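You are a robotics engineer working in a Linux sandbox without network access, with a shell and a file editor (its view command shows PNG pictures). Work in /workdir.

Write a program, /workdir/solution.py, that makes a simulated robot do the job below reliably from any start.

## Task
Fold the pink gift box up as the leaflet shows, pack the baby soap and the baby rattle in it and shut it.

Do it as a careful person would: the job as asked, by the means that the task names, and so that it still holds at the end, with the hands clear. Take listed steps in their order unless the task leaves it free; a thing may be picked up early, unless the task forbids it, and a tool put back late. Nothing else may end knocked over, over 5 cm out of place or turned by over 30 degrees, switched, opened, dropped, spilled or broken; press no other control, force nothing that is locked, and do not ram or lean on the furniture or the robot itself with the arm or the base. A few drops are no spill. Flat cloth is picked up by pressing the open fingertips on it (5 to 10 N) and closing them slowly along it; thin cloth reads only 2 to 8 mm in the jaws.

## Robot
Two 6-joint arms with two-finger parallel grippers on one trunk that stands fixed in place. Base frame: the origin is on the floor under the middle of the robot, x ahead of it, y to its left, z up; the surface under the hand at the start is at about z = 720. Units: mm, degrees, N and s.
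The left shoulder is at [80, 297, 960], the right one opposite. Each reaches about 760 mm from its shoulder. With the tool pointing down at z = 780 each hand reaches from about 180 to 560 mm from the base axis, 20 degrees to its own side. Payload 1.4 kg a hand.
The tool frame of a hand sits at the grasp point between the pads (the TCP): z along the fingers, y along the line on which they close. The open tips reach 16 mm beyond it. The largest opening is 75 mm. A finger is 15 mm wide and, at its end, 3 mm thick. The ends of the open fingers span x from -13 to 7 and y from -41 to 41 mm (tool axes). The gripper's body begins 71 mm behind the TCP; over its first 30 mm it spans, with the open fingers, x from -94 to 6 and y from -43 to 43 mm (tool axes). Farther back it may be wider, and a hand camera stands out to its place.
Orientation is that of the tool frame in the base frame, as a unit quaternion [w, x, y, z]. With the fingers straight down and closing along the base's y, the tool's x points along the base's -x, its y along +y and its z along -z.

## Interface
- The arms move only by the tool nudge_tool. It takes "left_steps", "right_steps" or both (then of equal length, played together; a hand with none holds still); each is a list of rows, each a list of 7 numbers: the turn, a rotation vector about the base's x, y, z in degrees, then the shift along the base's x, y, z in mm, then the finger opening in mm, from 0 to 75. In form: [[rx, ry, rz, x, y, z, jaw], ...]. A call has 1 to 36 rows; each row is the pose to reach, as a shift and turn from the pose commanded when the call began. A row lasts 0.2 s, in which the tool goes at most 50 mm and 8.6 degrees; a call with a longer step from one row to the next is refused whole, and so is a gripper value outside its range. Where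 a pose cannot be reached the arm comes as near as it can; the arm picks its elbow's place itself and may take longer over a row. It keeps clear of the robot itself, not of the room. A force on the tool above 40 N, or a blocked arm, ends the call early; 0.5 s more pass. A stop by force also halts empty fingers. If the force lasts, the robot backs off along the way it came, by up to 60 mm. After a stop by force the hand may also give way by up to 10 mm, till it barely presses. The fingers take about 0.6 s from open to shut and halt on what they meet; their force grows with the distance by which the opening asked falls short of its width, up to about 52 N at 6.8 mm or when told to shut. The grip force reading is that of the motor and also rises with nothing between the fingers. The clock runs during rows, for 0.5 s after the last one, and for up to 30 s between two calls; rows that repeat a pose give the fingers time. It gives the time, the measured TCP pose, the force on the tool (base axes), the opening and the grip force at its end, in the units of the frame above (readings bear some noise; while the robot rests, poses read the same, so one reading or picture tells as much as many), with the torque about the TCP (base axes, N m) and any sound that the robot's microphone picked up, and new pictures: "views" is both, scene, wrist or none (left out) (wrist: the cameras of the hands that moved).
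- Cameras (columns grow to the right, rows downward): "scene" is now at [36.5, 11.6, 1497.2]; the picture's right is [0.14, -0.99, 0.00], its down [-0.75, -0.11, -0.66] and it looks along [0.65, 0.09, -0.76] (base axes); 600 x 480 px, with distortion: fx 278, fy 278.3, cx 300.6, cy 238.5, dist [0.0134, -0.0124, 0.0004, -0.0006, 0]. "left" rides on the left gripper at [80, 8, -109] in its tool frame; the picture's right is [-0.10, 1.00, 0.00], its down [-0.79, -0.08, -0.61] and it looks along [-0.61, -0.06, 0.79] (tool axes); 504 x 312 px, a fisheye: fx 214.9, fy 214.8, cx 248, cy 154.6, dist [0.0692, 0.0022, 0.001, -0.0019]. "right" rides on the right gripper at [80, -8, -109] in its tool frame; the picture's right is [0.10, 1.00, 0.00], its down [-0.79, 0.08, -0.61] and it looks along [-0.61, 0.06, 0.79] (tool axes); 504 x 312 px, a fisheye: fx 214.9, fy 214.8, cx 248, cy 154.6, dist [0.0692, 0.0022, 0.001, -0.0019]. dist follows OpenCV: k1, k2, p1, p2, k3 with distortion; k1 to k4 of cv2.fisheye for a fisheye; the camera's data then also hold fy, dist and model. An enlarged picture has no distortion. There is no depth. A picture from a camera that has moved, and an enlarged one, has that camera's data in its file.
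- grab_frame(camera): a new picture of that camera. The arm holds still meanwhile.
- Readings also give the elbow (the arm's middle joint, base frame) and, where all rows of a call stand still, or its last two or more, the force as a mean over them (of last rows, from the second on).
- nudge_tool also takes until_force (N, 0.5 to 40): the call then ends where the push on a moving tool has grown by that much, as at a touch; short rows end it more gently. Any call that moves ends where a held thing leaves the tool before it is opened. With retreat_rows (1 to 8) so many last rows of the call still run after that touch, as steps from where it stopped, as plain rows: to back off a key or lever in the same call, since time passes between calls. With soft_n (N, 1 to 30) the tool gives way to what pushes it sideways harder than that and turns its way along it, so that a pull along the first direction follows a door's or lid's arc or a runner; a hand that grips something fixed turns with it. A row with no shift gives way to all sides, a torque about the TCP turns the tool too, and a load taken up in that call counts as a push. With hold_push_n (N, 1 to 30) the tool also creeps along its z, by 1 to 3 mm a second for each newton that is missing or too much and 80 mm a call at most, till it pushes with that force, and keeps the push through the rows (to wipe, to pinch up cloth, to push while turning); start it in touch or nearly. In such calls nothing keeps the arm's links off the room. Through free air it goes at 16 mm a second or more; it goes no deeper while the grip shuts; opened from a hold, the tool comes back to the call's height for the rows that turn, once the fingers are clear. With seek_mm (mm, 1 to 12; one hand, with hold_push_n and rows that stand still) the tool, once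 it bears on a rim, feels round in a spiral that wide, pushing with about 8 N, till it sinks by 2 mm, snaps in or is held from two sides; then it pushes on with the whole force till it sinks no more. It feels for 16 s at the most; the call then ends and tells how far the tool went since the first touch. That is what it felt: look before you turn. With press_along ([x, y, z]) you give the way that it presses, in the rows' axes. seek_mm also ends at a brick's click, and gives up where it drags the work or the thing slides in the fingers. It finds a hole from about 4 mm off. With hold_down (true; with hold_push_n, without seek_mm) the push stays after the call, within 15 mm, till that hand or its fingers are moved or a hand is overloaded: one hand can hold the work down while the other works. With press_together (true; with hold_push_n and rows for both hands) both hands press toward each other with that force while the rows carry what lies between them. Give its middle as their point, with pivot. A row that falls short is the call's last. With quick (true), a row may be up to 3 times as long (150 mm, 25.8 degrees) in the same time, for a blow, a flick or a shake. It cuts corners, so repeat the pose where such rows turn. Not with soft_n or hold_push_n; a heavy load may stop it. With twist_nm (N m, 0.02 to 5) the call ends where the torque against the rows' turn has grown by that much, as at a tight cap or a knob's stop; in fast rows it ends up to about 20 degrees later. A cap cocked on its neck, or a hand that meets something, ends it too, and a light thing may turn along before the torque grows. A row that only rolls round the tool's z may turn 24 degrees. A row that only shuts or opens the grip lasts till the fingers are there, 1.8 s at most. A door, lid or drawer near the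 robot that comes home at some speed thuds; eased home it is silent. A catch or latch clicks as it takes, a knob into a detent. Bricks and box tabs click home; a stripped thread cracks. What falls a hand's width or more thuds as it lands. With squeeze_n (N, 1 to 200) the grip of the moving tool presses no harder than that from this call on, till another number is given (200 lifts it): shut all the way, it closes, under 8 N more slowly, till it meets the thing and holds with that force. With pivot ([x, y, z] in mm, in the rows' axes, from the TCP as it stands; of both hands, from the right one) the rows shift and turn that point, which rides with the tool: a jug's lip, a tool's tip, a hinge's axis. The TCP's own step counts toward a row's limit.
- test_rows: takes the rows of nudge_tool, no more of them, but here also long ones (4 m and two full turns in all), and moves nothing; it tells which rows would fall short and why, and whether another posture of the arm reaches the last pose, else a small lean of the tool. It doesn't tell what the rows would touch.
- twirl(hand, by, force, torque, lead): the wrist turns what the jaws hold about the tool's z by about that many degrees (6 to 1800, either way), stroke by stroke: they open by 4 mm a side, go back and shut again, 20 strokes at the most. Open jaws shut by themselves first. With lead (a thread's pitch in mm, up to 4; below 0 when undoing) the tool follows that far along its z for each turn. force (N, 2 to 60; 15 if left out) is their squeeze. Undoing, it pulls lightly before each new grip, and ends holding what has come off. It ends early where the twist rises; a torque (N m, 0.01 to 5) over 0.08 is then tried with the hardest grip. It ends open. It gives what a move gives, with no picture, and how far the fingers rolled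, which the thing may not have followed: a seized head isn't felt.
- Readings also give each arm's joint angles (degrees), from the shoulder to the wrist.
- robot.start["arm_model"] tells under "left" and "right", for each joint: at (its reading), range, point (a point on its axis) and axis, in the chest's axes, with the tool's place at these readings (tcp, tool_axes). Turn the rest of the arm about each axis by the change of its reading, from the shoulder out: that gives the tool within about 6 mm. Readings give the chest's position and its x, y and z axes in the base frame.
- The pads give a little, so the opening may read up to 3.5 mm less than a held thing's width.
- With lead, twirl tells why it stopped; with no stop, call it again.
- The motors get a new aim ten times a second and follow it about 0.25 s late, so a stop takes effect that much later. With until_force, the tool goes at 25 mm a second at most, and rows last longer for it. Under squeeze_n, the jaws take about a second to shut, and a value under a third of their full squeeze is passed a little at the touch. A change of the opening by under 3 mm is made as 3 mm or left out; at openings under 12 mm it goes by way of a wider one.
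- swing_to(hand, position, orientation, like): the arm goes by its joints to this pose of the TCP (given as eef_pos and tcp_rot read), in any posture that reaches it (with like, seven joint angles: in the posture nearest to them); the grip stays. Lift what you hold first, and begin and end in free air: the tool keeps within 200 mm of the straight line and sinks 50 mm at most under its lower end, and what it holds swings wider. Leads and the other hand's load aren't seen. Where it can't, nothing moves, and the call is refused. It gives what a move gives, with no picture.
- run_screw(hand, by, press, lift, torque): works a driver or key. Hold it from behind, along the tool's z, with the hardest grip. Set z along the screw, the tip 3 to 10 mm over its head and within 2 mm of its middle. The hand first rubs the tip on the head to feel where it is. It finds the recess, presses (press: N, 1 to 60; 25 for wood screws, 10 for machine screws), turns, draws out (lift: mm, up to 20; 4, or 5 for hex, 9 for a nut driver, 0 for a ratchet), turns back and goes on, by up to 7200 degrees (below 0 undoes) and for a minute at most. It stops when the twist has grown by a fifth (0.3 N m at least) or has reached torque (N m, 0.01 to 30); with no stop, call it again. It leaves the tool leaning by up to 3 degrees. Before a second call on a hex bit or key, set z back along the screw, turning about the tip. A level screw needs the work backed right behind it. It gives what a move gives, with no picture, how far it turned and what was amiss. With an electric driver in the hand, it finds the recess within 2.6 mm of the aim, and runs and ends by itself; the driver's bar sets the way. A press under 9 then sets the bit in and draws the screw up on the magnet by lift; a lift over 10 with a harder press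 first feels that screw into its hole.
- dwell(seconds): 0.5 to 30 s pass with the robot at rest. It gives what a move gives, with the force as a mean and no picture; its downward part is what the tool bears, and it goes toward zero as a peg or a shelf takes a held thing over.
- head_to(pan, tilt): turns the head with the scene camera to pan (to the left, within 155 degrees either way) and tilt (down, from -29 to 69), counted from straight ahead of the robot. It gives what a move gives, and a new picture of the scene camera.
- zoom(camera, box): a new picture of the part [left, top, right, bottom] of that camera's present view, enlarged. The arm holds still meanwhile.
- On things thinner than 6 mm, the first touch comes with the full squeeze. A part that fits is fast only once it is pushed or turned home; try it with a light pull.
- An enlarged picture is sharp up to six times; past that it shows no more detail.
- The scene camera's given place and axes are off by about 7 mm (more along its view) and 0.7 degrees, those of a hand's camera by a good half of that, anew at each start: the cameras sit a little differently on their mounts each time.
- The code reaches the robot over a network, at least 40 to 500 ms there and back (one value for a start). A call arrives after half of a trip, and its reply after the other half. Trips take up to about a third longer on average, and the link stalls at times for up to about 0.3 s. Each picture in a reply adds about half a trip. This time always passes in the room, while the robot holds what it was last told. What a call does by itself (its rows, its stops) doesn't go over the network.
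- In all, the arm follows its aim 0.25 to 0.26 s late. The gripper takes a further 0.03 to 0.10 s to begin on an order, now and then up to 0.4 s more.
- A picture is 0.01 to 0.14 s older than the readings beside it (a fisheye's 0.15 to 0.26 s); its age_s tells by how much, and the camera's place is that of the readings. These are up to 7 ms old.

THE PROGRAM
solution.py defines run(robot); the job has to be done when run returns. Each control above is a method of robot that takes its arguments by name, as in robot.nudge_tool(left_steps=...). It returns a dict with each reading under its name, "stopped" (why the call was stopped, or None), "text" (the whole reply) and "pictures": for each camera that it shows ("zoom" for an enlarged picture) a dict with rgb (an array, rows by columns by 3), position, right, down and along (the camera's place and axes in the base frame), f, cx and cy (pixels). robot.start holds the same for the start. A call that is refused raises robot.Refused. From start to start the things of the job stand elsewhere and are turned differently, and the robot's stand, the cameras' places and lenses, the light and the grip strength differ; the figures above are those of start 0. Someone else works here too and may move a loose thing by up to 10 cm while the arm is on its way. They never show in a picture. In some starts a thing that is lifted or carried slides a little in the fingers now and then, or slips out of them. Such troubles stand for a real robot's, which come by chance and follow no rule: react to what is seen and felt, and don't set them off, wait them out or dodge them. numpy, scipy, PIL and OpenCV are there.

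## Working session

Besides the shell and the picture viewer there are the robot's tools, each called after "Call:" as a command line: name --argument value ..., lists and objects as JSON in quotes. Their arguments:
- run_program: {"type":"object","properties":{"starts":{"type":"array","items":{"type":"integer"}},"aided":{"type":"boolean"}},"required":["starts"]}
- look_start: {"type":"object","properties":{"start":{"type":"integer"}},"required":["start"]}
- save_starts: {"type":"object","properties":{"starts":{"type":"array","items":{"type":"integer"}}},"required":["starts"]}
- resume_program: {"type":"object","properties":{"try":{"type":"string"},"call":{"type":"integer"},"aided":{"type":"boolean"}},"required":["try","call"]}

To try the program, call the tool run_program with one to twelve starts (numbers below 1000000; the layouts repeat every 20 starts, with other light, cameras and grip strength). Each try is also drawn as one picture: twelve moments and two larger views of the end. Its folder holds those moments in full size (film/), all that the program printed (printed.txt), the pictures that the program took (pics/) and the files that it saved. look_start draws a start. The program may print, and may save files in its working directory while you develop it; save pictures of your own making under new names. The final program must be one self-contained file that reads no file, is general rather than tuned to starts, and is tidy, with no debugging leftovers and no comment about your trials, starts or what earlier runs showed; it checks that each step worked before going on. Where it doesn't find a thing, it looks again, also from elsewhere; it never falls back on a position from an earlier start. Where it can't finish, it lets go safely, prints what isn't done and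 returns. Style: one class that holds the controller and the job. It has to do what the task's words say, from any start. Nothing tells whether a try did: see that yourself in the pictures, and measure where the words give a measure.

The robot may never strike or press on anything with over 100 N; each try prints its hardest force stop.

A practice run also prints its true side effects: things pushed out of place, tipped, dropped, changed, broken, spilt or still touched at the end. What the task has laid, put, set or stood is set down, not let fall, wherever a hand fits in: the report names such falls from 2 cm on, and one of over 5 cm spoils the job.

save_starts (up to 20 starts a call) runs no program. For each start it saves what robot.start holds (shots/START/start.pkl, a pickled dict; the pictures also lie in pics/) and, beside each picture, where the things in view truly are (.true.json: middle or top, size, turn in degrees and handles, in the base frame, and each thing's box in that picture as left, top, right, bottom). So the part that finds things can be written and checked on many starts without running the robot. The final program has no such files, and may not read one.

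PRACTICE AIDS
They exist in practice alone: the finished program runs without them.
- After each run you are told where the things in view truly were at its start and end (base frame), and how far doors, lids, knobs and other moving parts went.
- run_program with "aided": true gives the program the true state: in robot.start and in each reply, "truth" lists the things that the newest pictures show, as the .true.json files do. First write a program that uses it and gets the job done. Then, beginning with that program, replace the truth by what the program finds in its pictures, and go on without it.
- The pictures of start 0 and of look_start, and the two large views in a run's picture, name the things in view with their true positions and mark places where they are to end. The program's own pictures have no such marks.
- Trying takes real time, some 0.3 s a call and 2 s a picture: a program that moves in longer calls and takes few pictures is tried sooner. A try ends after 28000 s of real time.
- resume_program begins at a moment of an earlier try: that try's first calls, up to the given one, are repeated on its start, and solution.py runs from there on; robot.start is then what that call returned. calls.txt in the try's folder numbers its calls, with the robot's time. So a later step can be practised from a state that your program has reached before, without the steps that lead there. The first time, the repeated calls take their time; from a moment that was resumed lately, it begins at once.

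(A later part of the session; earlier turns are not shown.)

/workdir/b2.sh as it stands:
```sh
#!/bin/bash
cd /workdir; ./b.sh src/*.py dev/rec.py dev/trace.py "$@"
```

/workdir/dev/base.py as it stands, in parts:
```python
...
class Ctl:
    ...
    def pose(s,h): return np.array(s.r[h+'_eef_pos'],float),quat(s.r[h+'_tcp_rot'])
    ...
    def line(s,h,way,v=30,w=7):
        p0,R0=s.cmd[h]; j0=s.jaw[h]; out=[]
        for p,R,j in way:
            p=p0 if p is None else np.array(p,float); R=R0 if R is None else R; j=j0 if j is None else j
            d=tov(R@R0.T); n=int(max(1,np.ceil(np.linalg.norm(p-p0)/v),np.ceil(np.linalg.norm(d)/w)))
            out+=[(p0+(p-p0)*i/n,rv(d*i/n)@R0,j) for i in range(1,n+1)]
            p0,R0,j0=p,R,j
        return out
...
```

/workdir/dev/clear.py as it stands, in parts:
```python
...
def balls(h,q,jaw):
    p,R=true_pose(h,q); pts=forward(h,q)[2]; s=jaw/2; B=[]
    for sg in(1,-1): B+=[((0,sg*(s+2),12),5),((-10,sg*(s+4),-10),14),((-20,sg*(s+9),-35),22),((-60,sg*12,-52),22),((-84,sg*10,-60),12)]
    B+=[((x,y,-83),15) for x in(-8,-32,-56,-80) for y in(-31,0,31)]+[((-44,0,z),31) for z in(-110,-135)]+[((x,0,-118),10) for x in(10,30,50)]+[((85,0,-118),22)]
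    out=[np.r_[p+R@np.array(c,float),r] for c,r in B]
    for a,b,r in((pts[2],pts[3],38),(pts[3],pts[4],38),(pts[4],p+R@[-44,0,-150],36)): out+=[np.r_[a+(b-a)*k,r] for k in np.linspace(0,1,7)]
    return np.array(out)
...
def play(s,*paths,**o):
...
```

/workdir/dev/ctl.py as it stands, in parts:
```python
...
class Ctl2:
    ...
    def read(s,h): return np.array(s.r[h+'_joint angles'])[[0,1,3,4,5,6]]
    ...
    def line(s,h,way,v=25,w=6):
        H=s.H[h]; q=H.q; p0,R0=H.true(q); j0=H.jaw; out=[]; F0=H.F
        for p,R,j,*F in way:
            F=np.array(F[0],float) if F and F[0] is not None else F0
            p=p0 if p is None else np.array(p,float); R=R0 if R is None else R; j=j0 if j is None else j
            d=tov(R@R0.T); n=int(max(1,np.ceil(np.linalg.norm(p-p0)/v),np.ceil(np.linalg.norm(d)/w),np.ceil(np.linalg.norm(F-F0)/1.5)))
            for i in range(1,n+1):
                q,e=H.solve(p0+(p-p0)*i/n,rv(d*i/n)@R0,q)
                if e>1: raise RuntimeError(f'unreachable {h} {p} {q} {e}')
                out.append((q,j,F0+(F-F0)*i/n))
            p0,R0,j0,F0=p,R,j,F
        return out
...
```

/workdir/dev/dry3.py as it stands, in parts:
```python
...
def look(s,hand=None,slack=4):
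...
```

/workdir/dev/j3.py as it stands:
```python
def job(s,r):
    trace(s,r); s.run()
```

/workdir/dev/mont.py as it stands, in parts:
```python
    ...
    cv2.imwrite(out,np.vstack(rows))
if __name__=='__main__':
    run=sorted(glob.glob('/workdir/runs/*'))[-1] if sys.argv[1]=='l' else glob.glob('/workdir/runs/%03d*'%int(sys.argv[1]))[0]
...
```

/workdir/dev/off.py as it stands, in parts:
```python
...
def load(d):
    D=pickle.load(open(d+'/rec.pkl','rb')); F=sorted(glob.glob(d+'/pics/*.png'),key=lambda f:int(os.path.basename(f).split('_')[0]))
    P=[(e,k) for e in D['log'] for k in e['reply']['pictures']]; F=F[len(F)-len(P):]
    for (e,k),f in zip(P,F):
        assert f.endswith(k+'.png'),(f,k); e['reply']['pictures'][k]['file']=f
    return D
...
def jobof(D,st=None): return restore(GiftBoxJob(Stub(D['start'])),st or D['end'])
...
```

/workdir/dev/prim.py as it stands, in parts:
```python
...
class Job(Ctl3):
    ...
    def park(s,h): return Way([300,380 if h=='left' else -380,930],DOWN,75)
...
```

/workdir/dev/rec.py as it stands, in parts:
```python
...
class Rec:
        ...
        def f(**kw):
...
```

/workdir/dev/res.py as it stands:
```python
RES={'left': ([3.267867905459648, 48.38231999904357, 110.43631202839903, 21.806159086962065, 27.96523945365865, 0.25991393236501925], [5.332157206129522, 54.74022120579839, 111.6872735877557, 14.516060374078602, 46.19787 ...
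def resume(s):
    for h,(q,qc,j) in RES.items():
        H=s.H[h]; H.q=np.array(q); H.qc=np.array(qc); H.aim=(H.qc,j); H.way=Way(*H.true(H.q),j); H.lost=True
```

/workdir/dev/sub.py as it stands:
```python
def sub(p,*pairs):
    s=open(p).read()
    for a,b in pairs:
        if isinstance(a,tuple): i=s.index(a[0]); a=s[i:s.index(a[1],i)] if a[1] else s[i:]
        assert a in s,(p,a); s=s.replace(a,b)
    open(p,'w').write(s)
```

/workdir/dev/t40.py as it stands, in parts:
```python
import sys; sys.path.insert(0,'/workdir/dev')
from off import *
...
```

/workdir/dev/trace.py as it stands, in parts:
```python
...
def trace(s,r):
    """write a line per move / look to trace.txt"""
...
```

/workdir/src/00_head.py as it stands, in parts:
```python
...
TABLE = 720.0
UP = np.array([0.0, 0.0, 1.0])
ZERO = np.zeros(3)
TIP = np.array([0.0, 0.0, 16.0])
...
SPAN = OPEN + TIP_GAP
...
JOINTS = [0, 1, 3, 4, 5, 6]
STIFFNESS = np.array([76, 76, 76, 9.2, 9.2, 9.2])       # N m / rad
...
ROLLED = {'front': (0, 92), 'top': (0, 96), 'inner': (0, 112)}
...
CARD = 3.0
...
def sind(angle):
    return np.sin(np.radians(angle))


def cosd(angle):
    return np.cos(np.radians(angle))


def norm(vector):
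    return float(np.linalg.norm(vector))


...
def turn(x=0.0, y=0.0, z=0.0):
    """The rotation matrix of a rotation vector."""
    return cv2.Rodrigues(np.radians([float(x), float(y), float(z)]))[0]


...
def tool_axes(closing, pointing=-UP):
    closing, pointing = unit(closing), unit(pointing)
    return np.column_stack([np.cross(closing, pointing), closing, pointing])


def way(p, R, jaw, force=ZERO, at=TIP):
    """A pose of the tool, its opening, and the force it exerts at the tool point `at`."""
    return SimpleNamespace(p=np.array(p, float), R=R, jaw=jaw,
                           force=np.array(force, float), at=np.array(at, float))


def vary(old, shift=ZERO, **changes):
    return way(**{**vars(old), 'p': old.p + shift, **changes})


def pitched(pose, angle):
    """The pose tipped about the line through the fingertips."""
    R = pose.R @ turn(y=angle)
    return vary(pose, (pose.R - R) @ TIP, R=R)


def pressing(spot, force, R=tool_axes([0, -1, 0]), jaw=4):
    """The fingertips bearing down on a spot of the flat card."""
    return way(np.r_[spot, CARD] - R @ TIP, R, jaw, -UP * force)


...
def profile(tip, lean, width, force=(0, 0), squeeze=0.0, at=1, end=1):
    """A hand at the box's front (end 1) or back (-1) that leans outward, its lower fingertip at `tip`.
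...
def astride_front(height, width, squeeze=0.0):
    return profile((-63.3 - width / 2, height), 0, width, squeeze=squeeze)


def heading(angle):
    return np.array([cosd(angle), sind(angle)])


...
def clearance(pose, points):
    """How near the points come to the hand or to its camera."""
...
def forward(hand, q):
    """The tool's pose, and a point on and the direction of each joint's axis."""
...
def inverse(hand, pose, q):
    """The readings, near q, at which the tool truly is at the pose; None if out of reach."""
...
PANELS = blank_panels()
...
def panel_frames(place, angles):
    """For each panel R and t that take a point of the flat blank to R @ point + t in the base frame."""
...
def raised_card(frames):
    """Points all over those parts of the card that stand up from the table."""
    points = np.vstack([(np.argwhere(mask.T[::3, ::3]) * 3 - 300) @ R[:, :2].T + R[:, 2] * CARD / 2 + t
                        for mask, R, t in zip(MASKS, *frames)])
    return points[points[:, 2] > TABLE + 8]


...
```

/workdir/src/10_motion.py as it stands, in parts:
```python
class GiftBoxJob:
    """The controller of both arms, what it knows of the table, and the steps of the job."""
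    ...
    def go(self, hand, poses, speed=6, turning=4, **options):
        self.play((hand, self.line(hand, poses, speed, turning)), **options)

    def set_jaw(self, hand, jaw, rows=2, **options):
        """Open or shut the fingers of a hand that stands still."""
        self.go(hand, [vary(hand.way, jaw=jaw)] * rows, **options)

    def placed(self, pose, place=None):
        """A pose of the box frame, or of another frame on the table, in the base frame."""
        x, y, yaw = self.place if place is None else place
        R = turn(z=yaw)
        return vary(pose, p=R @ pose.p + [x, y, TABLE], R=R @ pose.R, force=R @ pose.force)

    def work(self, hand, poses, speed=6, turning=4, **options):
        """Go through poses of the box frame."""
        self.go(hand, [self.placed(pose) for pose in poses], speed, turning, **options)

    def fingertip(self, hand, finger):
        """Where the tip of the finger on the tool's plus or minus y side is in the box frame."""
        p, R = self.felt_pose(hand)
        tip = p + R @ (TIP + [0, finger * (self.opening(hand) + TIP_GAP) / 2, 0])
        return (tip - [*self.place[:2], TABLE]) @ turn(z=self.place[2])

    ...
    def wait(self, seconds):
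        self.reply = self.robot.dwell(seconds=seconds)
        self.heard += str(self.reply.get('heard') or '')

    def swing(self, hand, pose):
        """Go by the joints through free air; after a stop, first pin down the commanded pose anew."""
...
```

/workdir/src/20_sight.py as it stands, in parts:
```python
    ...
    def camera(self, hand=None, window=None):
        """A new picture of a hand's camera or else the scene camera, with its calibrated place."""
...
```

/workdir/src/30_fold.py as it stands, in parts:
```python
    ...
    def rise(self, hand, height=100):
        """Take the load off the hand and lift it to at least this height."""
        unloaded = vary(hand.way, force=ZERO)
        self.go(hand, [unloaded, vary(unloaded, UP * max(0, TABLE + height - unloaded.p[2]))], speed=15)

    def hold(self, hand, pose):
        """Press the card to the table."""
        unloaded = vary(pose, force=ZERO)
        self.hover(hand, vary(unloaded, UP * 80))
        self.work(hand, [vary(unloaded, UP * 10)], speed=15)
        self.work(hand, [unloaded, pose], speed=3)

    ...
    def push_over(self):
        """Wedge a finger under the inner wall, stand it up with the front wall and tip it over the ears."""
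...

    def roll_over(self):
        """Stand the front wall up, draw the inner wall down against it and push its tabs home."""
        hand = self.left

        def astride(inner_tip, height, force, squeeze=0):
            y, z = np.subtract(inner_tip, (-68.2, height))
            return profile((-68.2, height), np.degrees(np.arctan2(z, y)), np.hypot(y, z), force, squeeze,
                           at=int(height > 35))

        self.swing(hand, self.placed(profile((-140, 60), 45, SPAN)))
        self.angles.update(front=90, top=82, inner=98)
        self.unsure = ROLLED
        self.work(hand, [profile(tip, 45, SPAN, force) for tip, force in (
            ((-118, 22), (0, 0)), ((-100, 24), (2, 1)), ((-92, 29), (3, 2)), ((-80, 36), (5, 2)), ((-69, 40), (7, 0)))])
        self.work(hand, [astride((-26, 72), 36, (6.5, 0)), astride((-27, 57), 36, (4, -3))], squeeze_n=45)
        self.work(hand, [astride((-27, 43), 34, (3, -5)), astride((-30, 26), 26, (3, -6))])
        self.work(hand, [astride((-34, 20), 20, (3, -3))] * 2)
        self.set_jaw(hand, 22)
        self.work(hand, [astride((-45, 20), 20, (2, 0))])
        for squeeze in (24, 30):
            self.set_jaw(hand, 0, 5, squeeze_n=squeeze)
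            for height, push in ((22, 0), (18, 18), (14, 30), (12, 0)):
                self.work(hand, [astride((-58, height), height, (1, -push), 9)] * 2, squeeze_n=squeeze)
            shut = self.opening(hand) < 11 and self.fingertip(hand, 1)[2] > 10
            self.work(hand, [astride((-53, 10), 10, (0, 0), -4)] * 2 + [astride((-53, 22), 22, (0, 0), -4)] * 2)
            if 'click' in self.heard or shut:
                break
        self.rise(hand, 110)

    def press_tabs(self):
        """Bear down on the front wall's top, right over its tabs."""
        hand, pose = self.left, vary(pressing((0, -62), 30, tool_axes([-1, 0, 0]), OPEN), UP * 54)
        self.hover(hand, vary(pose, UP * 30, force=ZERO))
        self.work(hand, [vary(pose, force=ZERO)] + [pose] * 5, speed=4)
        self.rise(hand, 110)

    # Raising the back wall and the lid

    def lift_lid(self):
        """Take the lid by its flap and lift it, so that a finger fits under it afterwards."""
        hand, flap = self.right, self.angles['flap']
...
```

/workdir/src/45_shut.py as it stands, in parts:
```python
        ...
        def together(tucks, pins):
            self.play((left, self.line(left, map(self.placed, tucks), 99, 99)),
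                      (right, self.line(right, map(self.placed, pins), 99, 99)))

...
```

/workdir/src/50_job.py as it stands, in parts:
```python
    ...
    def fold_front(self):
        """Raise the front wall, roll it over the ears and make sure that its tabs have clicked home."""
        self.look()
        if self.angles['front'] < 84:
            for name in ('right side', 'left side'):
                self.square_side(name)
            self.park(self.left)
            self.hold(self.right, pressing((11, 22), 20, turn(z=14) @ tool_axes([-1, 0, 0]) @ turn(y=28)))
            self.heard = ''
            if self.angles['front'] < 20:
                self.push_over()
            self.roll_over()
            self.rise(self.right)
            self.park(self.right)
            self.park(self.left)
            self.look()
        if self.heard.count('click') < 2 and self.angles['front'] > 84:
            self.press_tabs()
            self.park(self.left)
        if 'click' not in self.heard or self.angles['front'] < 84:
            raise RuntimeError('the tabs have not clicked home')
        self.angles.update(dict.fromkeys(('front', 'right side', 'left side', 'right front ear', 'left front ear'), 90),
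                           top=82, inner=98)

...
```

```bash
cd /workdir; cp -r src dev/src_050; cat dev/sub.py; cat > dev/ed1.py <<'E'
import sys; sys.path.insert(0,'/workdir/dev'); from sub import sub
sub('/workdir/src/30_fold.py',
(("        self.work(hand, [astride((-27, 43), 34, (3, -5))","    # Raising the back wall"),
'''        self.work(hand, [astride((-27, 43), 34, (3, -5)), astride((-30, 28), 28, (3, -6))])
        self.work(hand, [astride((-34, 27), 27, (3, -3))] * 2)
        self.set_jaw(hand, 22)
        self.work(hand, [astride((-45, 27), 27, (2, 0))])
        self.set_jaw(hand, 0, 5)
        self.work(hand, [astride((-58, 27), 27, (0, -8), 9)] * 2)

    def press_tabs(self):
        """Prop the inner wall with the right hand, so that the left can let go and bear down on the wall's top."""
        left, right = self.hands

        def prop(inward, up, force=(0, 0)):
            return vary(profile((inward, up), 44, 20, force, end=-1), [25, 0, 0])

        def press(y, z, force=ZERO):
            return vary(pressing((0, y), 0, turn(z=50) @ tool_axes([0, -1, 0]), 0), UP * (z - CARD), force=force)

        free = vary(right.way, force=ZERO)
        self.go(right, [free, vary(free, -110 * free.R[:, 2])], speed=12)
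        self.work(right, [prop(-45, 105)], 12, 7)
        self.work(right, [prop(25, 26)], speed=12)
        self.work(right, [prop(38, 8), prop(42, 5, (7, -3)), prop(42, 5, (7, -3)), prop(42, 5, (9, -26))], speed=4)
        y = self.fingertip(left, 1)[1] + 7.5
        self.work(left, [astride_front(27, 10, squeeze=9)])
        self.set_jaw(left, 24, 3)
        self.work(left, [astride_front(75, 25)], speed=12)
        for shift in (0, 2.5, -2.5):
            self.work(left, [press(y + shift, 75), press(y + shift, 64)], turning=7)
            self.work(left, [press(y + shift, 57), press(y + shift, 57, (0, 6, -14))], speed=4)
            self.work(left, [press(y + shift, 57, (0, 6, -32))] * 4)
            self.work(left, [press(y + shift, 57), press(y + shift, 66)])
            if self.heard.count('click') > 1:
                break
        self.rise(left, 110)
        self.work(right, [prop(42, 5), prop(-45, 105)], speed=12)

'''))
sub('/workdir/src/50_job.py',
(("        if self.angles['front'] < 84:\n            for name","        if 'click' not in self.heard"),
'''        self.hold(self.right, pressing((11, 22), 20, turn(z=14) @ tool_axes([-1, 0, 0]) @ turn(y=28)))
        self.heard = ''
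        if self.angles['front'] < 20:
            self.push_over()
        self.roll_over()
        self.press_tabs()
        self.park(self.right)
        self.park(self.left)
        self.look()
'''))
E
python3 dev/ed1.py; cat > dev/stub.py <<'E'
exec(open('/workdir/dev/clear.py').read())
GiftBoxJob.check_pin=lambda s:0
_pt=GiftBoxJob.press_tabs
def pt(s): _pt(s); s.heard+='click, click'
GiftBoxJob.press_tabs=pt
E
./b2.sh dev/j3.py; python3 dev/dry3.py 4 /workdir/dev/stub.py | egrep "ok|FAIL|Trouble|push_over|roll_over|press_tabs"
```

```text
def sub(p,*pairs):
    s=open(p).read()
    for a,b in pairs:
        if isinstance(a,tuple): i=s.index(a[0]); a=s[i:s.index(a[1],i)] if a[1] else s[i:]
        assert a in s,(p,a); s=s.replace(a,b)
    open(p,'w').write(s)
Trouble in the step "shut the lid": the flap has stayed outside
Trouble in the step "shut the lid": the flap has stayed outside
Trouble in the step "shut the lid": the flap has stayed outside
Trouble in the step "shut the lid": the flap has stayed outside
Trouble in the step "shut the lid": the flap has stayed outside
ok 4 1058.799999999998
push_over:left4 {'gap': 16, 'trunk': 81, 'joint': np.float64(22.8), 'pitch': 0, 'j': 'l3'}
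roll_over:left4 {'gap': 13, 'trunk': 90, 'joint': np.float64(41.8), 'pitch': 0, 'j': 'l4'}
press_tabs:right4 {'gap': -4, 'trunk': 65, 'joint': np.float64(8.3), 'pitch': 0, 'j': 'r5'}
press_tabs:left4 {'gap': -10, 'trunk': 90, 'joint': np.float64(37.8), 'pitch': 0, 'j': 'l3'}
```

```bash
cd /workdir; cat > dev/t41.py <<'E'
import sys; sys.path.insert(0,'/workdir/dev')
from off import *
src=open('/workdir/dev/clear.py').read(); exec(src[:src.index('REP=')])
D=load('runs/050_start17'); s=jobof(D,D['log'][532]['state']); s.place=np.array([371.,36,181])
def gap(lp,rp):
    B=[];Q=[]
    for h,p in zip(s.hands,(lp,rp)):
        q=inverse(h,s.placed(p),h.home)
        if q is None: return h.name+' unreachable'
        B.append(balls(h,q,p.jaw)); Q.append(np.minimum(q-h.limits[0],h.limits[1]-q).min())
    d=np.linalg.norm(B[0][:,None,:3]-B[1][None,:,:3],axis=2)-B[0][:,None,3]-B[1][None,:,3]
    i,j=np.unravel_index(d.argmin(),d.shape); f=lambda b:np.r_[((b[:3]-[*s.place[:2],TABLE])@turn(z=s.place[2])),b[3]].round()
    return round(d.min()),i,j,f(B[0][i]),f(B[1][j]),np.round(Q)
def prop(inward,up,lean=44,x=25,yaw=0):
    p=profile((inward, up), lean, 20, end=-1); tip=p.p+p.R@TIP; R=turn(z=yaw)@p.R
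    return way(tip+[x,0,0]-R@TIP,R,p.jaw)
def press(y,z,yaw=50,x=0,lean=0): return vary(pressing((x, y), 0, turn(x=lean)@turn(z=yaw) @ tool_axes([0, -1, 0]), 0), UP * (z - CARD))
if __name__=='__main__':
  hold=pressing((11, 22), 20, turn(z=14) @ tool_axes([-1, 0, 0]) @ turn(y=28))
  for z in (20,27): print('hold',gap(astride_front(z,10),hold))
  for d in (30,60,110): print('back',d,gap(astride_front(27,10),vary(hold,-d*hold.R[:,2])))
  for lean in (44,48):
    for x in (25,45):
      for yaw in (0,-15,15): print(lean,x,yaw,gap(astride_front(27,10),prop(42,5,lean,x,yaw)))
  for yaw in (0,25,35,50,-30,-50):
    for x in (0,-30): print('press',yaw,x,gap(press(-60,57,yaw,x),prop(42,5)))
E
python3 dev/t41.py
```

```text
hold (27, np.int64(10), np.int64(27), array([ -8., -32., 119.,  15.]), array([ 14.,  10., 161.,  22.]), array([51., 10.]))
hold (22, np.int64(10), np.int64(27), array([ -8., -32., 126.,  15.]), array([ 14.,  10., 161.,  22.]), array([50., 10.]))
back 30 (45, np.int64(47), np.int64(27), array([-48., -60., 196.,  36.]), array([ 11.,  24., 188.,  22.]), array([50., 12.]))
back 60 (50, np.int64(40), np.int64(27), array([-64., -45., 225.,  38.]), array([  7.,  38., 214.,  22.]), array([50., 15.]))
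back 110 (65, np.int64(38), np.int64(27), array([-52., -52., 249.,  38.]), array([  1.,  60., 258.,  22.]), array([50., 19.]))
44 25 0 (-6, np.int64(7), np.int64(2), array([-20., -50.,  78.,  22.]), array([  5., -27.,  61.,  22.]), array([50., 55.]))
44 25 -15 (1, np.int64(7), np.int64(2), array([-20., -50.,  78.,  22.]), array([ 11., -23.,  61.,  22.]), array([50., 54.]))
44 25 15 (-13, np.int64(7), np.int64(2), array([-20., -50.,  78.,  22.]), array([ -0., -33.,  61.,  22.]), array([50., 48.]))
44 45 0 (-3, np.int64(7), np.int64(3), array([-20., -50.,  78.,  22.]), array([-15., -11.,  69.,  22.]), array([50., 56.]))
44 45 -15 (13, np.int64(7), np.int64(3), array([-20., -50.,  78.,  22.]), array([-3.,  4., 69., 22.]), array([50., 53.]))
44 45 15 (-20, np.int64(7), np.int64(3), array([-20., -50.,  78.,  22.]), array([-23., -27.,  69.,  22.]), array([50., 49.]))
48 25 0 (-3, np.int64(7), np.int64(2), array([-20., -50.,  78.,  22.]), array([  5., -23.,  60.,  22.]), array([50., 52.]))
48 25 -15 (4, np.int64(7), np.int64(2), array([-20., -50.,  78.,  22.]), array([ 12., -19.,  60.,  22.]), array([50., 53.]))
48 25 15 (-11, np.int64(7), np.int64(2), array([-20., -50.,  78.,  22.]), array([ -1., -29.,  60.,  22.]), array([50., 44.]))
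48 45 0 (1, np.int64(7), np.int64(3), array([-20., -50.,  78.,  22.]), array([-15.,  -6.,  67.,  22.]), array([50., 53.]))
48 45 -15 (18, np.int64(7), np.int64(3), array([-20., -50.,  78.,  22.]), array([-2.,  8., 67., 22.]), array([50., 52.]))
48 45 15 (-15, np.int64(7), np.int64(3), array([-20., -50.,  78.,  22.]), array([-24., -23.,  67.,  22.]), array([50., 45.]))
press 0 0 (3, np.int64(6), np.int64(2), array([-10., -56.,  83.,  14.]), array([  5., -27.,  61.,  22.]), array([44., 55.]))
press 0 -30 (12, np.int64(7), np.int64(21), array([-50., -51., 108.,  22.]), array([-55.,  -3., 105.,  15.]), array([41., 55.]))
press 25 0 (5, np.int64(5), np.int64(2), array([ -1., -58.,  61.,   5.]), array([  5., -27.,  61.,  22.]), array([46., 55.]))
press 25 -30 (16, np.int64(6), np.int64(3), array([-41., -61.,  83.,  14.]), array([-35., -11.,  69.,  22.]), array([42., 55.]))
press 35 0 (5, np.int64(5), np.int64(2), array([ -1., -58.,  61.,   5.]), array([  5., -27.,  61.,  22.]), array([47., 55.]))
press 35 -30 (18, np.int64(6), np.int64(3), array([-40., -62.,  83.,  14.]), array([-35., -11.,  69.,  22.]), array([43., 55.]))
press 50 0 (5, np.int64(5), np.int64(2), array([ -2., -59.,  61.,   5.]), array([  5., -27.,  61.,  22.]), array([37., 55.]))
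press 50 -30 (16, np.int64(27), np.int64(38), array([ 25.,   5., 191.,  22.]), array([-16.,  70., 188.,  38.]), array([39., 55.]))
press -30 0 (-10, np.int64(19), np.int64(41), array([-54.,   7., 156.,  15.]), array([-44.,  48., 166.,  38.]), array([43., 55.]))
press -30 -30 (-3, np.int64(8), np.int64(21), array([-76., -20., 125.,  22.]), array([-55.,  -3., 105.,  15.]), array([39., 55.]))
press -50 0 (-20, np.int64(19), np.int64(41), array([-28.,  21., 156.,  15.]), array([-44.,  48., 166.,  38.]), array([44., 55.]))
press -50 -30 (-22, np.int64(19), np.int64(41), array([-58.,  21., 156.,  15.]), array([-44.,  48., 166.,  38.]), array([40., 55.]))
```

```bash
cd /workdir; cat > dev/t42.py <<'E'
import sys; sys.path.insert(0,'/workdir/dev')
from t41 import *
A=dict.fromkeys(PANELS,0.); A.update({k:88 for k in PANELS if 'ear' in k or 'side' in k})
card=raised_card(panel_frames((0,0,0),A))-[0,0,TABLE]
for lean in (40,42,44,46):
  for x,yaw in ((40,-15),(45,-10),(35,-20),(45,-20)):
    p=prop(42,5,lean,x,yaw); print(lean,x,yaw,round(clearance(p,card),1),gap(astride_front(27,10),p)[0],gap(press(-60,57,40,-25),p)[0])
E
python3 dev/t42.py
```

```text
40 40 -15 3.2 7 2
40 45 -10 3.5 3 5
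40 35 -20 3.5 8 -1
40 45 -20 3.1 13 -5
42 40 -15 3.7 9 7
42 45 -10 4.4 5 9
42 35 -20 3.6 9 4
42 45 -20 3.9 16 0
44 40 -15 3.6 12 11
44 45 -10 4.1 8 14
44 35 -20 4.5 11 9
44 45 -20 4.4 18 5
46 40 -15 3.4 14 16
46 45 -10 1.9 10 19
46 35 -20 4.7 12 14
46 45 -20 3.4 21 11
```

```bash
cd /workdir; cat > dev/ed1.py <<'E'
import sys; sys.path.insert(0,'/workdir/dev'); from sub import sub
sub('/workdir/src/30_fold.py',
('''            return vary(profile((inward, up), 44, 20, force, end=-1), [25, 0, 0])
''','''            return self.placed(profile((inward, up), 44, 20, force, end=-1), (40, -45, -15), 0)
'''.replace('self.placed(profile((inward, up), 44, 20, force, end=-1), (40, -45, -15), 0)','moved(profile((inward, up), 44, 20, force, end=-1), (40, -41.5, 0), -15)')),
('''            return vary(pressing((0, y), 0, turn(z=50) @ tool_axes([0, -1, 0]), 0), UP * (z - CARD), force=force)
''','''            return vary(moved(pressing((0, 0), 0, jaw=0), (-25, y, z - CARD), 40), force=force)
'''),
('prop(-45, 105)','prop(-87, 105)'),('prop(25, 26)','prop(-17, 26)'),
('[prop(38, 8), prop(42, 5, (7, -3)), prop(42, 5, (7, -3)), prop(42, 5, (9, -26))]','[prop(-4, 8), prop(0, 5, (7, -3)), prop(0, 5, (7, -3)), prop(0, 5, (9, -26))]'),
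('[prop(42, 5), prop','[prop(0, 5), prop'))
sub('/workdir/src/00_head.py',
('def pitched(','''def moved(pose, shift, yaw):
    R = turn(z=yaw)
    return vary(pose, p=R @ pose.p + shift, R=R @ pose.R, force=R @ pose.force)


def pitched('''))
sub('/workdir/src/10_motion.py',
('''        R = turn(z=yaw)
        return vary(pose, p=R @ pose.p + [x, y, TABLE], R=R @ pose.R, force=R @ pose.force)
''','''        return moved(pose, (x, y, TABLE), yaw)
'''))
E
python3 dev/ed1.py; sed -n '/def press_tabs/,/# Raising/p' src/30_fold.py;./b2.sh dev/j3.py; python3 dev/dry3.py 4 /workdir/dev/stub.py | egrep "ok|FAIL|push_over|roll_over|press_tabs"
cat > dev/j4.py <<'E'
def job(s,r):
    trace(s,r); s.camera(); s.heard=''
    s.push_over(); s.roll_over(); s.camera(); s.press_tabs(); s.park(s.right); s.park(s.left); s.look(); print(repr(s.heard))
E
python3 dev/mkres2.py 050_start11:488 050_start14:554 050_start17:532 050_start19:549; ./b2.sh dev/j4.py dev/res.py
```

```text
    def press_tabs(self):
        """Prop the inner wall with the right hand, so that the left can let go and bear down on the wall's top."""
        left, right = self.hands

        def prop(inward, up, force=(0, 0)):
            return moved(profile((inward, up), 44, 20, force, end=-1), (40, -41.5, 0), -15)

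        def press(y, z, force=ZERO):
            return vary(moved(pressing((0, 0), 0, jaw=0), (-25, y, z - CARD), 40), force=force)

        free = vary(right.way, force=ZERO)
        self.go(right, [free, vary(free, -110 * free.R[:, 2])], speed=12)
        self.work(right, [prop(-87, 105)], 12, 7)
        self.work(right, [prop(-17, 26)], speed=12)
        self.work(right, [prop(-4, 8), prop(0, 5, (7, -3)), prop(0, 5, (7, -3)), prop(0, 5, (9, -26))], speed=4)
        y = self.fingertip(left, 1)[1] + 7.5
        self.work(left, [astride_front(27, 10, squeeze=9)])
        self.set_jaw(left, 24, 3)
        self.work(left, [astride_front(75, 25)], speed=12)
        for shift in (0, 2.5, -2.5):
            self.work(left, [press(y + shift, 75), press(y + shift, 64)], turning=7)
            self.work(left, [press(y + shift, 57), press(y + shift, 57, (0, 6, -14))], speed=4)
            self.work(left, [press(y + shift, 57, (0, 6, -32))] * 4)
            self.work(left, [press(y + shift, 57), press(y + shift, 66)])
            if self.heard.count('click') > 1:
                break
        self.rise(left, 110)
        self.work(right, [prop(0, 5), prop(-87, 105)], speed=12)

    # Raising the back wall and the lid
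ok 4 1058.5999999999979
push_over:left4 {'gap': 16, 'trunk': 81, 'joint': np.float64(22.8), 'pitch': 0, 'j': 'l3'}
roll_over:left4 {'gap': 13, 'trunk': 90, 'joint': np.float64(41.8), 'pitch': 0, 'j': 'l4'}
press_tabs:right4 {'gap': 13, 'trunk': 8, 'joint': np.float64(8.3), 'pitch': 0, 'j': 'r5'}
press_tabs:left4 {'gap': 7, 'trunk': 90, 'joint': np.float64(34.0), 'pitch': 0, 'j': 'l3'}
050_start11:488 nudge_tool ['hold', 'work', 'go', 'wrapped', 'play', 'send'] None 886.4
050_start14:554 nudge_tool ['hold', 'work', 'go', 'wrapped', 'play', 'send'] None 898.8
050_start17:532 nudge_tool ['hold', 'work', 'go', 'wrapped', 'play', 'send'] None 930.2
050_start19:549 nudge_tool ['hold', 'work', 'go', 'wrapped', 'play', 'send'] None 884.9
```

```bash
cd /workdir; cat > dev/ed1.py <<'E'
import sys; sys.path.insert(0,'/workdir/dev'); from sub import sub
sub('/workdir/src/30_fold.py',
(("    def roll_over(self):","    # Raising the back wall"),
'''    def roll_over(self):
        """Stand the front wall up, draw the inner wall down against it and keep the two squeezed together."""
        hand = self.left

        def fingers(outer, inner, force=(0, 0)):
            y, z = np.subtract(inner, outer)
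            pose = profile(outer, np.degrees(np.arctan2(z, y)), np.hypot(y, z), force, at=int(outer[1] > 35))
            return vary(pose, [-20, 0, 0])

        def pushing(outer, force=(0, 0)):
            return fingers(outer, outer + SPAN * heading(45), force)

        self.swing(hand, self.placed(pushing((-140, 60))))
        self.angles.update(front=90, top=82, inner=98)
        self.unsure = ROLLED
        self.work(hand, [pushing((-118, 22)), pushing((-100, 24), (2, 1)), pushing((-92, 29), (3, 2)),
                         pushing((-80, 36), (5, 2)), pushing((-69, 40), (7, 0))])
        self.work(hand, [fingers((-68.2, 36), (-26, 72), (6.5, 0)), fingers((-68.2, 36), (-27, 57), (4, -3))],
                  squeeze_n=45)
        self.work(hand, [fingers((-68.2, 34), (-27, 43), (3, -5)), fingers((-68.2, 28), (-30, 28), (3, -6))])
        self.work(hand, [fingers((-68.2, 27), (-34, 27), (3, -3))] * 2)
        self.set_jaw(hand, 22)
        self.work(hand, [fingers((-68.2, 27), (-45, 27), (2, 0))])
        self.set_jaw(hand, 0, 5)
        self.work(hand, [vary(fingers((-68.2, 27), (-58, 27), (0, -8)), jaw=0)] * 2)

    def press_tabs(self):
        """Prop the inner wall with the right hand, so that the left can let go and bear down on the wall's top."""
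        left, right = self.hands

        def prop(inward, up, force=(0, 0)):
            return moved(profile((inward, up), 44, 20, force, end=-1), (20, -41.5, 0), -15)

        def press(y, z, force=ZERO):
            return vary(moved(pressing((0, 0), 0, jaw=0), (-45, y, z - CARD), 40), force=force)

        free = vary(right.way, force=ZERO)
        self.go(right, [free, vary(free, -110 * free.R[:, 2])], speed=12)
        self.work(right, [prop(-87, 105)], 12, 7)
        self.work(right, [prop(-17, 26)], speed=12)
        self.work(right, [prop(-4, 8), prop(0, 5, (7, -3)), prop(0, 5, (7, -3)), prop(0, 5, (9, -26))], speed=4)
        y = self.fingertip(left, 1)[1] + 7.5
        self.go(left, [vary(left.way, force=ZERO)])
        self.set_jaw(left, 24, 3)
        self.go(left, [vary(left.way, UP * 48)], speed=12)
        for shift in (0, 2.5, -2.5):
            self.work(left, [press(y + shift, 75), press(y + shift, 64)], turning=7)
            self.work(left, [press(y + shift, 57), press(y + shift, 57, (0, 6, -14))], speed=4)
            self.work(left, [press(y + shift, 57, (0, 6, -32))] * 4)
            self.work(left, [press(y + shift, 57), press(y + shift, 66)])
            if self.heard.count('click') > 1:
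                break
        self.rise(left, 110)
        self.work(right, [prop(0, 5), prop(-87, 105)], speed=12)

'''))
E
python3 dev/ed1.py; ./b2.sh dev/j3.py; python3 dev/dry3.py 4 /workdir/dev/stub.py | egrep "ok|FAIL|push_over|roll_over|press_tabs"; ./b2.sh dev/j4.py dev/res.py
```

```text
ok 4 1058.5999999999979
push_over:left4 {'gap': 16, 'trunk': 81, 'joint': np.float64(22.8), 'pitch': 0, 'j': 'l3'}
roll_over:left4 {'gap': 24, 'trunk': 100, 'joint': np.float64(41.8), 'pitch': 0, 'j': 'l4'}
press_tabs:right4 {'gap': 13, 'trunk': 28, 'joint': np.float64(8.3), 'pitch': 0, 'j': 'r5'}
press_tabs:left4 {'gap': 7, 'trunk': 110, 'joint': np.float64(31.2), 'pitch': 0, 'j': 'l3'}
```

Call:
resume_program --try "050_start17" --call 532 --aided true

```text
start 17: the program ran to its end; ended at 1031 s after 46 calls; force stops 0; side effects: none; picture: runs/051_start17/film.png
truly, at the start (base frame, mm): pink gift box middle [393.0, 119.0, 721.0], turned 165.0 degrees; baby soap middle [528.0, 335.0, 729.0], turned -124.0 degrees; pink gift box inside top [393.0, 117.0, 723.0], turned 165.0 degrees; baby rattle middle [525.0, -255.0, 729.0], turned -16.0 degrees; pink gift box right front ear middle [309.0, 238.0, 721.0], turned to -0.0 degrees (shut 90.0, open 0.0); pink gift box inner wall middle [434.0, 266.0, 721.0], turned to -0.0 degrees (shut 90.0, open 0.0); pink gift box wall top middle [426.0, 237.0, 721.0], turned to -0.0 degrees (shut 90.0, open 0.0); pink gift box front wall middle [418.0, 209.0, 721.0], turned to -0.0 degrees (shut 90.0, open 0.0); pink gift box right side middle [284.0, 148.0, 721.0], turned to -0.0 degrees (shut 90.0, open 0.0); pink gift box left front ear middle [527.0, 178.0, 721.0], turned to -0.0 degrees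 (shut 90.0, open 0.0); pink gift box right back ear middle [260.0, 59.0, 721.0], turned to 0.0 degrees (shut 90.0, open 0.0); pink gift box left side middle [503.0, 89.0, 721.0], turned to -0.0 degrees (shut 90.0, open 0.0); pink gift box back wall middle [369.0, 29.0, 721.0], turned to -0.0 degrees (shut 90.0, open 0.0); cabinet top panel middle [334.0, -715.0, 740.0], turned -94.0 degrees; pink gift box lid flap middle [324.0, -137.0, 721.0], turned to 0.0 degrees (shut 90.0, open 0.0); pink gift box left back ear middle [478.0, 0.0, 721.0], turned to 0.0 degrees (shut 90.0, open 0.0)
truly, at the end (base frame, mm): pink gift box middle [376.0, 48.0, 722.0], turned -178.0 degrees; baby soap middle [400.0, 392.0, 729.0], turned -90.0 degrees; pink gift box inside top [376.0, 46.0, 723.0], turned -178.0 degrees; baby rattle middle [398.0, -391.0, 729.0], turned -93.0 degrees; pink gift box lid flap middle [387.0, -217.0, 722.0], turned to 0.1 degrees (shut 90.0, open 0.0); pink gift box right lid wing middle [282.0, -141.0, 722.0], turned to 1.0 degrees (shut 90.0, open 0.0); cabinet top panel middle [334.0, -715.0, 740.0], turned -94.0 degrees; pink gift box wall top middle [373.0, 111.0, 776.0], turned to 72.0 degrees (shut 90.0, open 0.0); pink gift box right front ear middle [316.0, 108.0, 749.0], turned to 89.6 degrees (shut 90.0, open 0.0); pink gift box lid middle [384.0, -133.0, 721.0], turned to 0.0 degrees (shut 90.0, open 0.0); pink gift box front wall middle [373.0, 114.0, 748.0], turned to 89.8 degrees (shut 90.0, open 0.0); pink gift box inner wall middle [373.0, 107.0, 750.0], turned to 106.8 degrees (shut 90.0, open 0.0); pink gift box left front ear middle [431.0, 113.0, 749.0], turned to 89.6 degrees (shut 90.0, open 0.0); screwdriver middle [680.0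, -369.0, 731.0], turned 84.0 degrees; pink gift box left lid wing middle [486.0, -132.0, 722.0], turned to 0.1 degrees (shut 90.0, open 0.0); pink gift box right side middle [289.0, 44.0, 748.0], turned to 88.8 degrees (shut 90.0, open 0.0)
truly, parts that move: pink gift box right front ear turns from 90 (shut) to 0 (open) degrees: -0 at the start, -51.7 to 92.9 on the way, 89.6 at the end; pink gift box inner wall turns from 90 (shut) to 0 (open) degrees: -0 at the start, -0 to 130.3 on the way, 106.8 at the end; pink gift box wall top turns from 90 (shut) to 0 (open) degrees: -0 at the start, -0.1 to 80.1 on the way, 72 at the end; pink gift box front wall turns from 90 (shut) to 0 (open) degrees: -0 at the start, -0.1 to 90.6 on the way, 89.8 at the end; pink gift box right side turns from 90 (shut) to 0 (open) degrees: -0 at the start, -0 to 152.9 on the way, 88.8 at the end; pink gift box left front ear turns from 90 (shut) to 0 (open) degrees: -0 at the start, -68.1 to 161.4 on the way, 89.6 at the end; pink gift box right back ear turns from 90 (shut) to 0 (open) degrees: 0 at the start, -51.6 to 169 on the way, 80.4 at the end; pink gift box left side turns from 90 (shut) to 0 (open) degrees: -0 at the start, -0 to 157.8 on the way, 88.8 at the end
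NOTE 548 967.4 stopped in row 8 (left hand): the held thing left the tool; the commanded pose is now the  ['stopped in row 8 (left hand): the held thing left the tool; the commanded pose is now the measured one']
NOTE 569 1009.6  ['heard: click, click']
'click, click'
```

```bash
cd /workdir; cat > dev/tq.sh <<'E'
#!/bin/bash
# tq.sh RUN [grep]: compact trace
egrep "${2:-.}" /workdir/runs/$1/trace.txt | sed 's/  */ /g; s/\[ /[/g; s/\. / /g; s/\.\]/]/g; s/^\([0-9]*\) [0-9]* \([a-z]\)[a-z_]*:/\1 \2/' | cut -c1-${W:-170}
E
chmod +x dev/tq.sh; dev/tq.sh 051_start17
```

```text
534 p1097 l [3 -202 68][2 -169 100] j44 g0 F[0 0 1] [371 36 -179] eFR=81.8 inner=13.8 front=0.5 sR=87.1 eFL=87.7 eBR=88.1 sL=87.5 eBL=84.8 
537 LOOK push_over:1097 [1] err [0.3 -2.4 0.2] eFR=88(82) 
538 p1099 l [5 -193 6][4 -161 38] j44 g0 F[-1 -1 1] [371 36 -179] 
539 p1100 l [2 -168 6][1 -136 38] j44 g0 F[-2 -1 -2] [371 36 -179] 
540 p1101 l [2 -142 53][1 -110 85] j44 g1 F[-3 -5 -2] [371 36 -179] inner=30.4 top=10.4 front=18.9 
541 p1103 l [2 -58 89][2 -26 122] j44 g0 F[1 -3 -1] [371 36 -179] eFR=88.9 inner=24 top=6.8 front=85.1 sR=84.6 eFL=89.1 
542 p1104 l [0 -40 45][0 -7 76] j44 g0 F[-2 0 12] [371 36 -179] inner=106.9 top=22.4 front=86.5 sR=86 
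543 p1105 l [1 -39 46][1 -8 77] j43 g0 F[0 4 13] [371 36 -179] inner=106.1 front=86 
544 p1106 l [2 -117 59][1 -85 90] j44 g0 F[0 1 2] [371 36 -179] eFR=83 inner=59.1 top=9.2 front=44.8 eFL=87.8 
545 r1121 l [-25 -140 60][-24 -86 114] j75 g0 F[4 1 1] [371 36 -179] 
546 r1124 l [-19 -66 40][-19 -13 94] j75 g0 F[0 -6 -4] [371 36 -179] eFR=90.5 front=90.5 sR=84.6 eFL=90.6 
547 r1126 l [-19 -65 40][-19 -24 62] j46 g1 F[4 -7 6] [372 35 -179] inner=77.3 top=12.8 eFL=91.4 
549 r1128 l [-18 -69 21][-18 -27 20] j40 g30 F[4 -4 5] [372 38 -179] eFR=89.5 inner=127.4 top=4.8 front=89.8 sR=85.3 eFL=89.6 
550 r1129 l [-19 -70 18][-19 -31 17] j38 g32 F[-2 1 1] [372 38 -179] inner=130.2 top=6.7 
551 r1130 l [-19 -69 15][-19 -34 14] j34 g34 F[-2 1 -1] [372 38 -179] top=12.1 sR=86.2 
552 r1131 l [-19 -68 15][-19 -40 15] j28 g24 F[-7 4 -5] [372 38 -179] inner=128.9 top=24.9 front=90.4 sR=86.7 
553 r1132 l [-20 -68 15][-20 -59 15] j8 g43 F[-5 1 -6] [372 38 -179] eFR=90 inner=122.3 top=57 sR=87.6 sL=88 
554 r1133 l [-19 -69 14][-19 -59 14] j8 g43 F[-5 3 2] [372 38 -179] inner=121.7 top=57.7 
556 p1146 r [-1 74 96][4 76 96] j4 g0 F[1 0 -1] [372 38 -179] inner=121.1 top=58.3 
557 p1147 r [45 36 111][49 49 99] j17 g0 F[-4 -2 -2] [372 38 -179] 
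558 p1148 r [28 -36 33][31 -23 20] j17 g0 F[2 2 2] [372 38 -179] back=-0.5 
559 p1149 r [17 -62 16][21 -48 2] j19 g0 F[3 8 27] [372 41 -179] inner=120.5 top=59 back=0 
560 p1151 l [-19 -72 15][-19 -62 14] j8 g44 F[-2 2 -6] [372 41 -179] 
561 p1152 l [-21 -78 20][-20 -53 20] j24 g0 F[-1 1 -3] [372 41 -179] inner=119.2 top=57.9 
562 p1153 l [-23 -76 72][-23 -51 72] j24 g0 F[1 0 -1] [372 42 -179] 
563 p1155 l [-44 -62 65][-45 -60 65] j1 g0 F[0 0 2] [372 42 -180] 
564 p1156 l [-42 -61 58][-44 -59 58] j1 g1 F[-2 -4 19] [372 42 -180] inner=109.8 top=68.5 sR=88.3 eFL=90.1 
565 p1157 l [-39 -61 52][-40 -60 52] j1 g1 F[-2 -3 35] [372 42 -180] 
566 p1158 l [-44 -61 62][-45 -60 62] j1 g0 F[1 0 -2] [372 42 -180] inner=111.8 top=65.8 eFL=89.6 
567 p1155 l [-43 -59 64][-44 -58 64] j1 g0 F[0 0 2] [372 42 -180] inner=112.3 top=65.3 
568 p1156 l [-40 -59 57][-41 -58 57] j0 g45 F[0 -6 18] [372 42 -180] inner=109.7 top=68.6 eFL=90.1 
569 p1157 l [-37 -59 48][-37 -58 48] j0 g46 F[-2 -5 32] [372 42 -180] inner=99 top=80.1 sR=88.8 sL=88.8 click, click
570 p1158 l [-40 -59 55][-41 -58 55] j0 g46 F[0 -1 -6] [372 42 -180] inner=100.5 top=78.6 front=89.6 eFL=89.6 
571 p1161 l [-41 -68 61][-41 -68 61] j0 g46 F[2 -2 -16] [375 48 -177] 1 inner=106.8 top=72.1 eBL=84.3 
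572 p1162 r [38 30 116][42 45 101] j20 g0 F[-2 -3 -1] [376 48 -178] eBR=80.4 eBL=72.9 wR=1 
574 1023 r [84 413 204][88 489 204] j75 g0 F[0 0 -1] [376 48 -178] 
576 1029 l [76 -427 205][76 -351 204] j75 g0 F[-3 0 0] [376 48 -178] 
578 LOOK [1] err [0.7 -3 0.5] front=89(90) top=35(72) inner=57(107) eBR=90(80) eBL=86(73) 
```

```bash
cd /workdir; cat > dev/t43.py <<'E'
import sys; sys.path.insert(0,'/workdir/dev')
from off import *
D=pickle.load(open('runs/050_start1/rec.pkl','rb')); s=jobof(D); L=D['log']
X=[];Y=[];K=[]
for i,e in enumerate(L[:-1]):
    r=e['reply']
    if 'left_opening' not in r: continue
    for k,h in enumerate(s.hands):
        st=L[i+1]['state']['hands'][k]
        if L[i+1]['call']=='nudge_tool' or st['adrift'] or h.name+'_ft_force' not in r: continue
        q=np.array(r[h.name+'_joint angles'])[JOINTS]; p,R,pts,ax=forward(h,q)
        F=-np.array(r[h.name+'_ft_force']); T=-np.array(r[h.name+'_wrist_torque'])
        tau=np.cross(ax,p-pts)@F/1000+ax@T
        X.append(np.degrees(tau/STIFFNESS)); Y.append(st['sent']-q); K.append((e['call']=='dwell',norm(F),k))
X=np.array(X);Y=np.array(Y);K=np.array(K)
print(len(X))
for j in range(6):
    a,b=np.polyfit(X[:,j],Y[:,j],1); print(j,round(a,2),round(b,2),'sd lead',Y[:,j].std().round(2),'resid',(Y[:,j]-X[:,j]).std().round(2),(Y[:,j]-a*X[:,j]-b).std().round(2),'dwell',(Y[:,j]-a*X[:,j]-b)[K[:,0]>0].std().round(2))
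print(np.c_[X,Y][K[:,1]>10][:12])
E
python3 dev/t43.py; python3 - <<'E'
import pickle
d=pickle.load(open('/workdir/runs/051_start17/rec.pkl','rb'))
print(d['log'][548-532-1]['reply']['text'])
E
```

```text
526
0 0.23 -0.1 sd lead 0.24 resid 0.27 0.24 dwell 0.21
1 1.01 -0.35 sd lead 2.05 resid 1.03 1.03 dwell 0.98
2 0.89 -0.06 sd lead 0.97 resid 0.38 0.37 dwell 0.37
3 0.2 -0.3 sd lead 2.36 resid 4.54 2.14 dwell 1.42
4 0.8 -0.04 sd lead 2.22 resid 0.97 0.82 dwell 0.7
5 0.57 -0.19 sd lead 0.84 resid 0.79 0.71 dwell 0.47
[[ -0.2    6.29   2.45  -8.39  -0.45  -0.17  -0.28   6.42   2.79  -5.39  -0.81   0.11]
 [ -0.06   6.48   2.65  -7.63  -0.99  -0.1   -0.28   6.42   2.79  -5.39  -0.81   0.11]
 [  0.55   6.37   3.14  -4.23  -1.74   0.09  -0.13   5.52   2.85  -6.1    0.08   0.04]
 [ -0.01   6.23   3.04  -4.64   0.62  -0.03  -0.13   5.62   2.85  -6.1    0.08   0.04]
 [ -0.28   6.33   2.21 -18.26   4.54  -2.73   0.04   4.46   2.03 -24.76   4.95  -2.9 ]
 [  0.09   7.56   3.87   8.99 -16.58   2.8   -0.37   8.1    3.86  12.51 -17.15   3.58]
 [  0.4    5.27   2.05  -4.67  10.39  -2.29   0.15   5.6    1.99  -3.6    8.99  -1.68]
 [  0.16   5.12   1.97  -4.61  10.52  -2.23   0.25   5.6    1.99  -3.6    9.09  -1.68]
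 [  0.14   5.68   2.41  -3.42  11.6   -2.07   0.25   5.6    1.99  -3.6    9.09  -1.68]
 [ -0.07   5.24   1.89  -5.27  11.64  -2.1    0.25   5.5    1.99  -3.6    9.19  -1.68]
 [  0.13   5.43   2.22  -3.73  11.31  -2.19   0.25   5.5    1.99  -3.6    9.19  -1.68]
 [  0.06   4.96   1.71  -5.42  10.78  -2.09   0.25   5.5    1.99  -3.6    9.29  -1.68]]
time_s: 967.4
left_eef_pos: [388.3, 76.4, 758.0]
left_tcp_rot: [0.025, -0.027, 0.999, 0.006]
left_ft_force: [-1.2, -0.3, -1.8]
left_wrist_torque: [0.31, -0.03, 0.0]
left_opening: 40.3
left_finger_force: 29.7
left_joint angles: [31.5, 47.3, 0.0, 89.9, 40.8, 92.1, 34.6]
left_elbow: [241.8, 188.0, 1139.1]
right_eef_pos: [358.6, 7.8, 737.6]
right_tcp_rot: [-0.194, 0.584, 0.776, 0.138]
right_ft_force: [0.6, -1.5, 3.0]
right_wrist_torque: [-0.04, -0.02, -0.03]
right_opening: 4.0
right_finger_force: 0.0
right_joint angles: [30.7, 48.8, 0.0, 105.8, 18.7, 63.3, 106.2]
right_elbow: [248.2, -187.9, 1134.0]
left joints allow a turn about the tool's z of: [60.0, -80.0]
chest position: [-0.3, -0.0, 959.9]
chest axes: [[1.0, 0.0, 0.0], [0.0, 1.0, 0.0], [0.0, 0.0, 1.0]]
head pan, tilt: [0.0, 62.1]
stops so far: 2
stopped in row 8 (left hand): the held thing left the tool; the commanded pose is now the measured one
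```

```bash
cd /workdir; cat > dev/ed1.py <<'E'
import sys; sys.path.insert(0,'/workdir/dev'); from sub import sub
sub('/workdir/src/30_fold.py',
(("        self.work(hand, [fingers((-68.2, 34), (-27, 43)","    # Raising the back wall"),
'''        self.work(hand, [fingers((-68.2, 34), (-30, 43), (3, -5)), fingers((-68.2, 30), (-35, 30), (3, -7))])
        self.work(hand, [fingers((-68.2, 27), (-37, 27), (3, -5))] * 2)
        self.set_jaw(hand, 22)
        self.work(hand, [fingers((-68.2, 27), (-45, 27), (2, 0))])
        self.set_jaw(hand, 0, 5)
        self.work(hand, [vary(fingers((-68.2, 27), (-58, 27), (0, -8)), jaw=0)] * 2)

    def press_tabs(self):
        """Prop the inner wall with the right hand, so that the left can tip outward and bear down on its top."""
        left, right = self.hands

        def prop(back, force=(0, 0)):
            return moved(profile(np.array([0, 14]) - back * heading(-46), 44, 5.2, force, at=0, end=-1),
                         (20, -53, 0), -15)

        def cap(lean, gap, force):
            z = np.interp(lean, [0, 30], [27, 35])
            pose = profile((-68.2, z), lean, 9.7 * cosd(lean) + (58.5 - z) * sind(lean) + gap, force, at=0)
            return vary(pose, [-20, 0, 0])

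        def together(caps, props):
            self.play((left, self.line(left, map(self.placed, caps))), (right, self.line(right, map(self.placed, props))))

        free = vary(right.way, force=ZERO)
        self.go(right, [free, vary(free, -110 * free.R[:, 2])], speed=12)
        self.work(right, [prop(125)], 12, 7)
        self.work(right, [prop(15)], speed=12)
        self.work(right, [prop(0), prop(0, (4, 0))], speed=4)
        together([vary(cap(0, 0, (15, -3)), jaw=0)] * 2, [prop(0, (15, 0))] * 2)
        self.set_jaw(left, 15, 3)
        self.work(left, [cap(lean, 7, (15, 0)) for lean in (15, 30, 45)])
        self.work(left, [cap(45, 2, (15, 0))])
        together([cap(45, 2, (16, -27))] * 3, [prop(0, (16, -8))] * 3)
        self.set_jaw(left, 18, 4)
        self.wait(1)
        together([cap(45, 8, (0, 0))] * 2, [prop(0)] * 2)
        together([vary(cap(45, 8, (0, 0)), [0, -45, 55])], [prop(125)])

'''))
E
python3 dev/ed1.py; ./b2.sh dev/j3.py; python3 dev/dry3.py 4 /workdir/dev/stub.py | egrep "ok|FAIL|push_over|roll_over|press_tabs|together"; ./b2.sh dev/j4.py dev/res.py
```

```text
ok 4 1040.5999999999976
push_over:left4 {'gap': 16, 'trunk': 81, 'joint': np.float64(22.8), 'pitch': 0, 'j': 'l3'}
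roll_over:left4 {'gap': 24, 'trunk': 100, 'joint': np.float64(41.8), 'pitch': 0, 'j': 'l3'}
press_tabs:right4 {'gap': 10, 'trunk': 27, 'joint': np.float64(8.3), 'pitch': 0, 'j': 'r5'}
together:left4 {'gap': 10, 'trunk': 27, 'joint': np.float64(24.7), 'pitch': 0, 'j': 'l4'}
press_tabs:left4 {'gap': 4, 'trunk': 110, 'joint': np.float64(42.6), 'pitch': 0, 'j': 'l4'}
```

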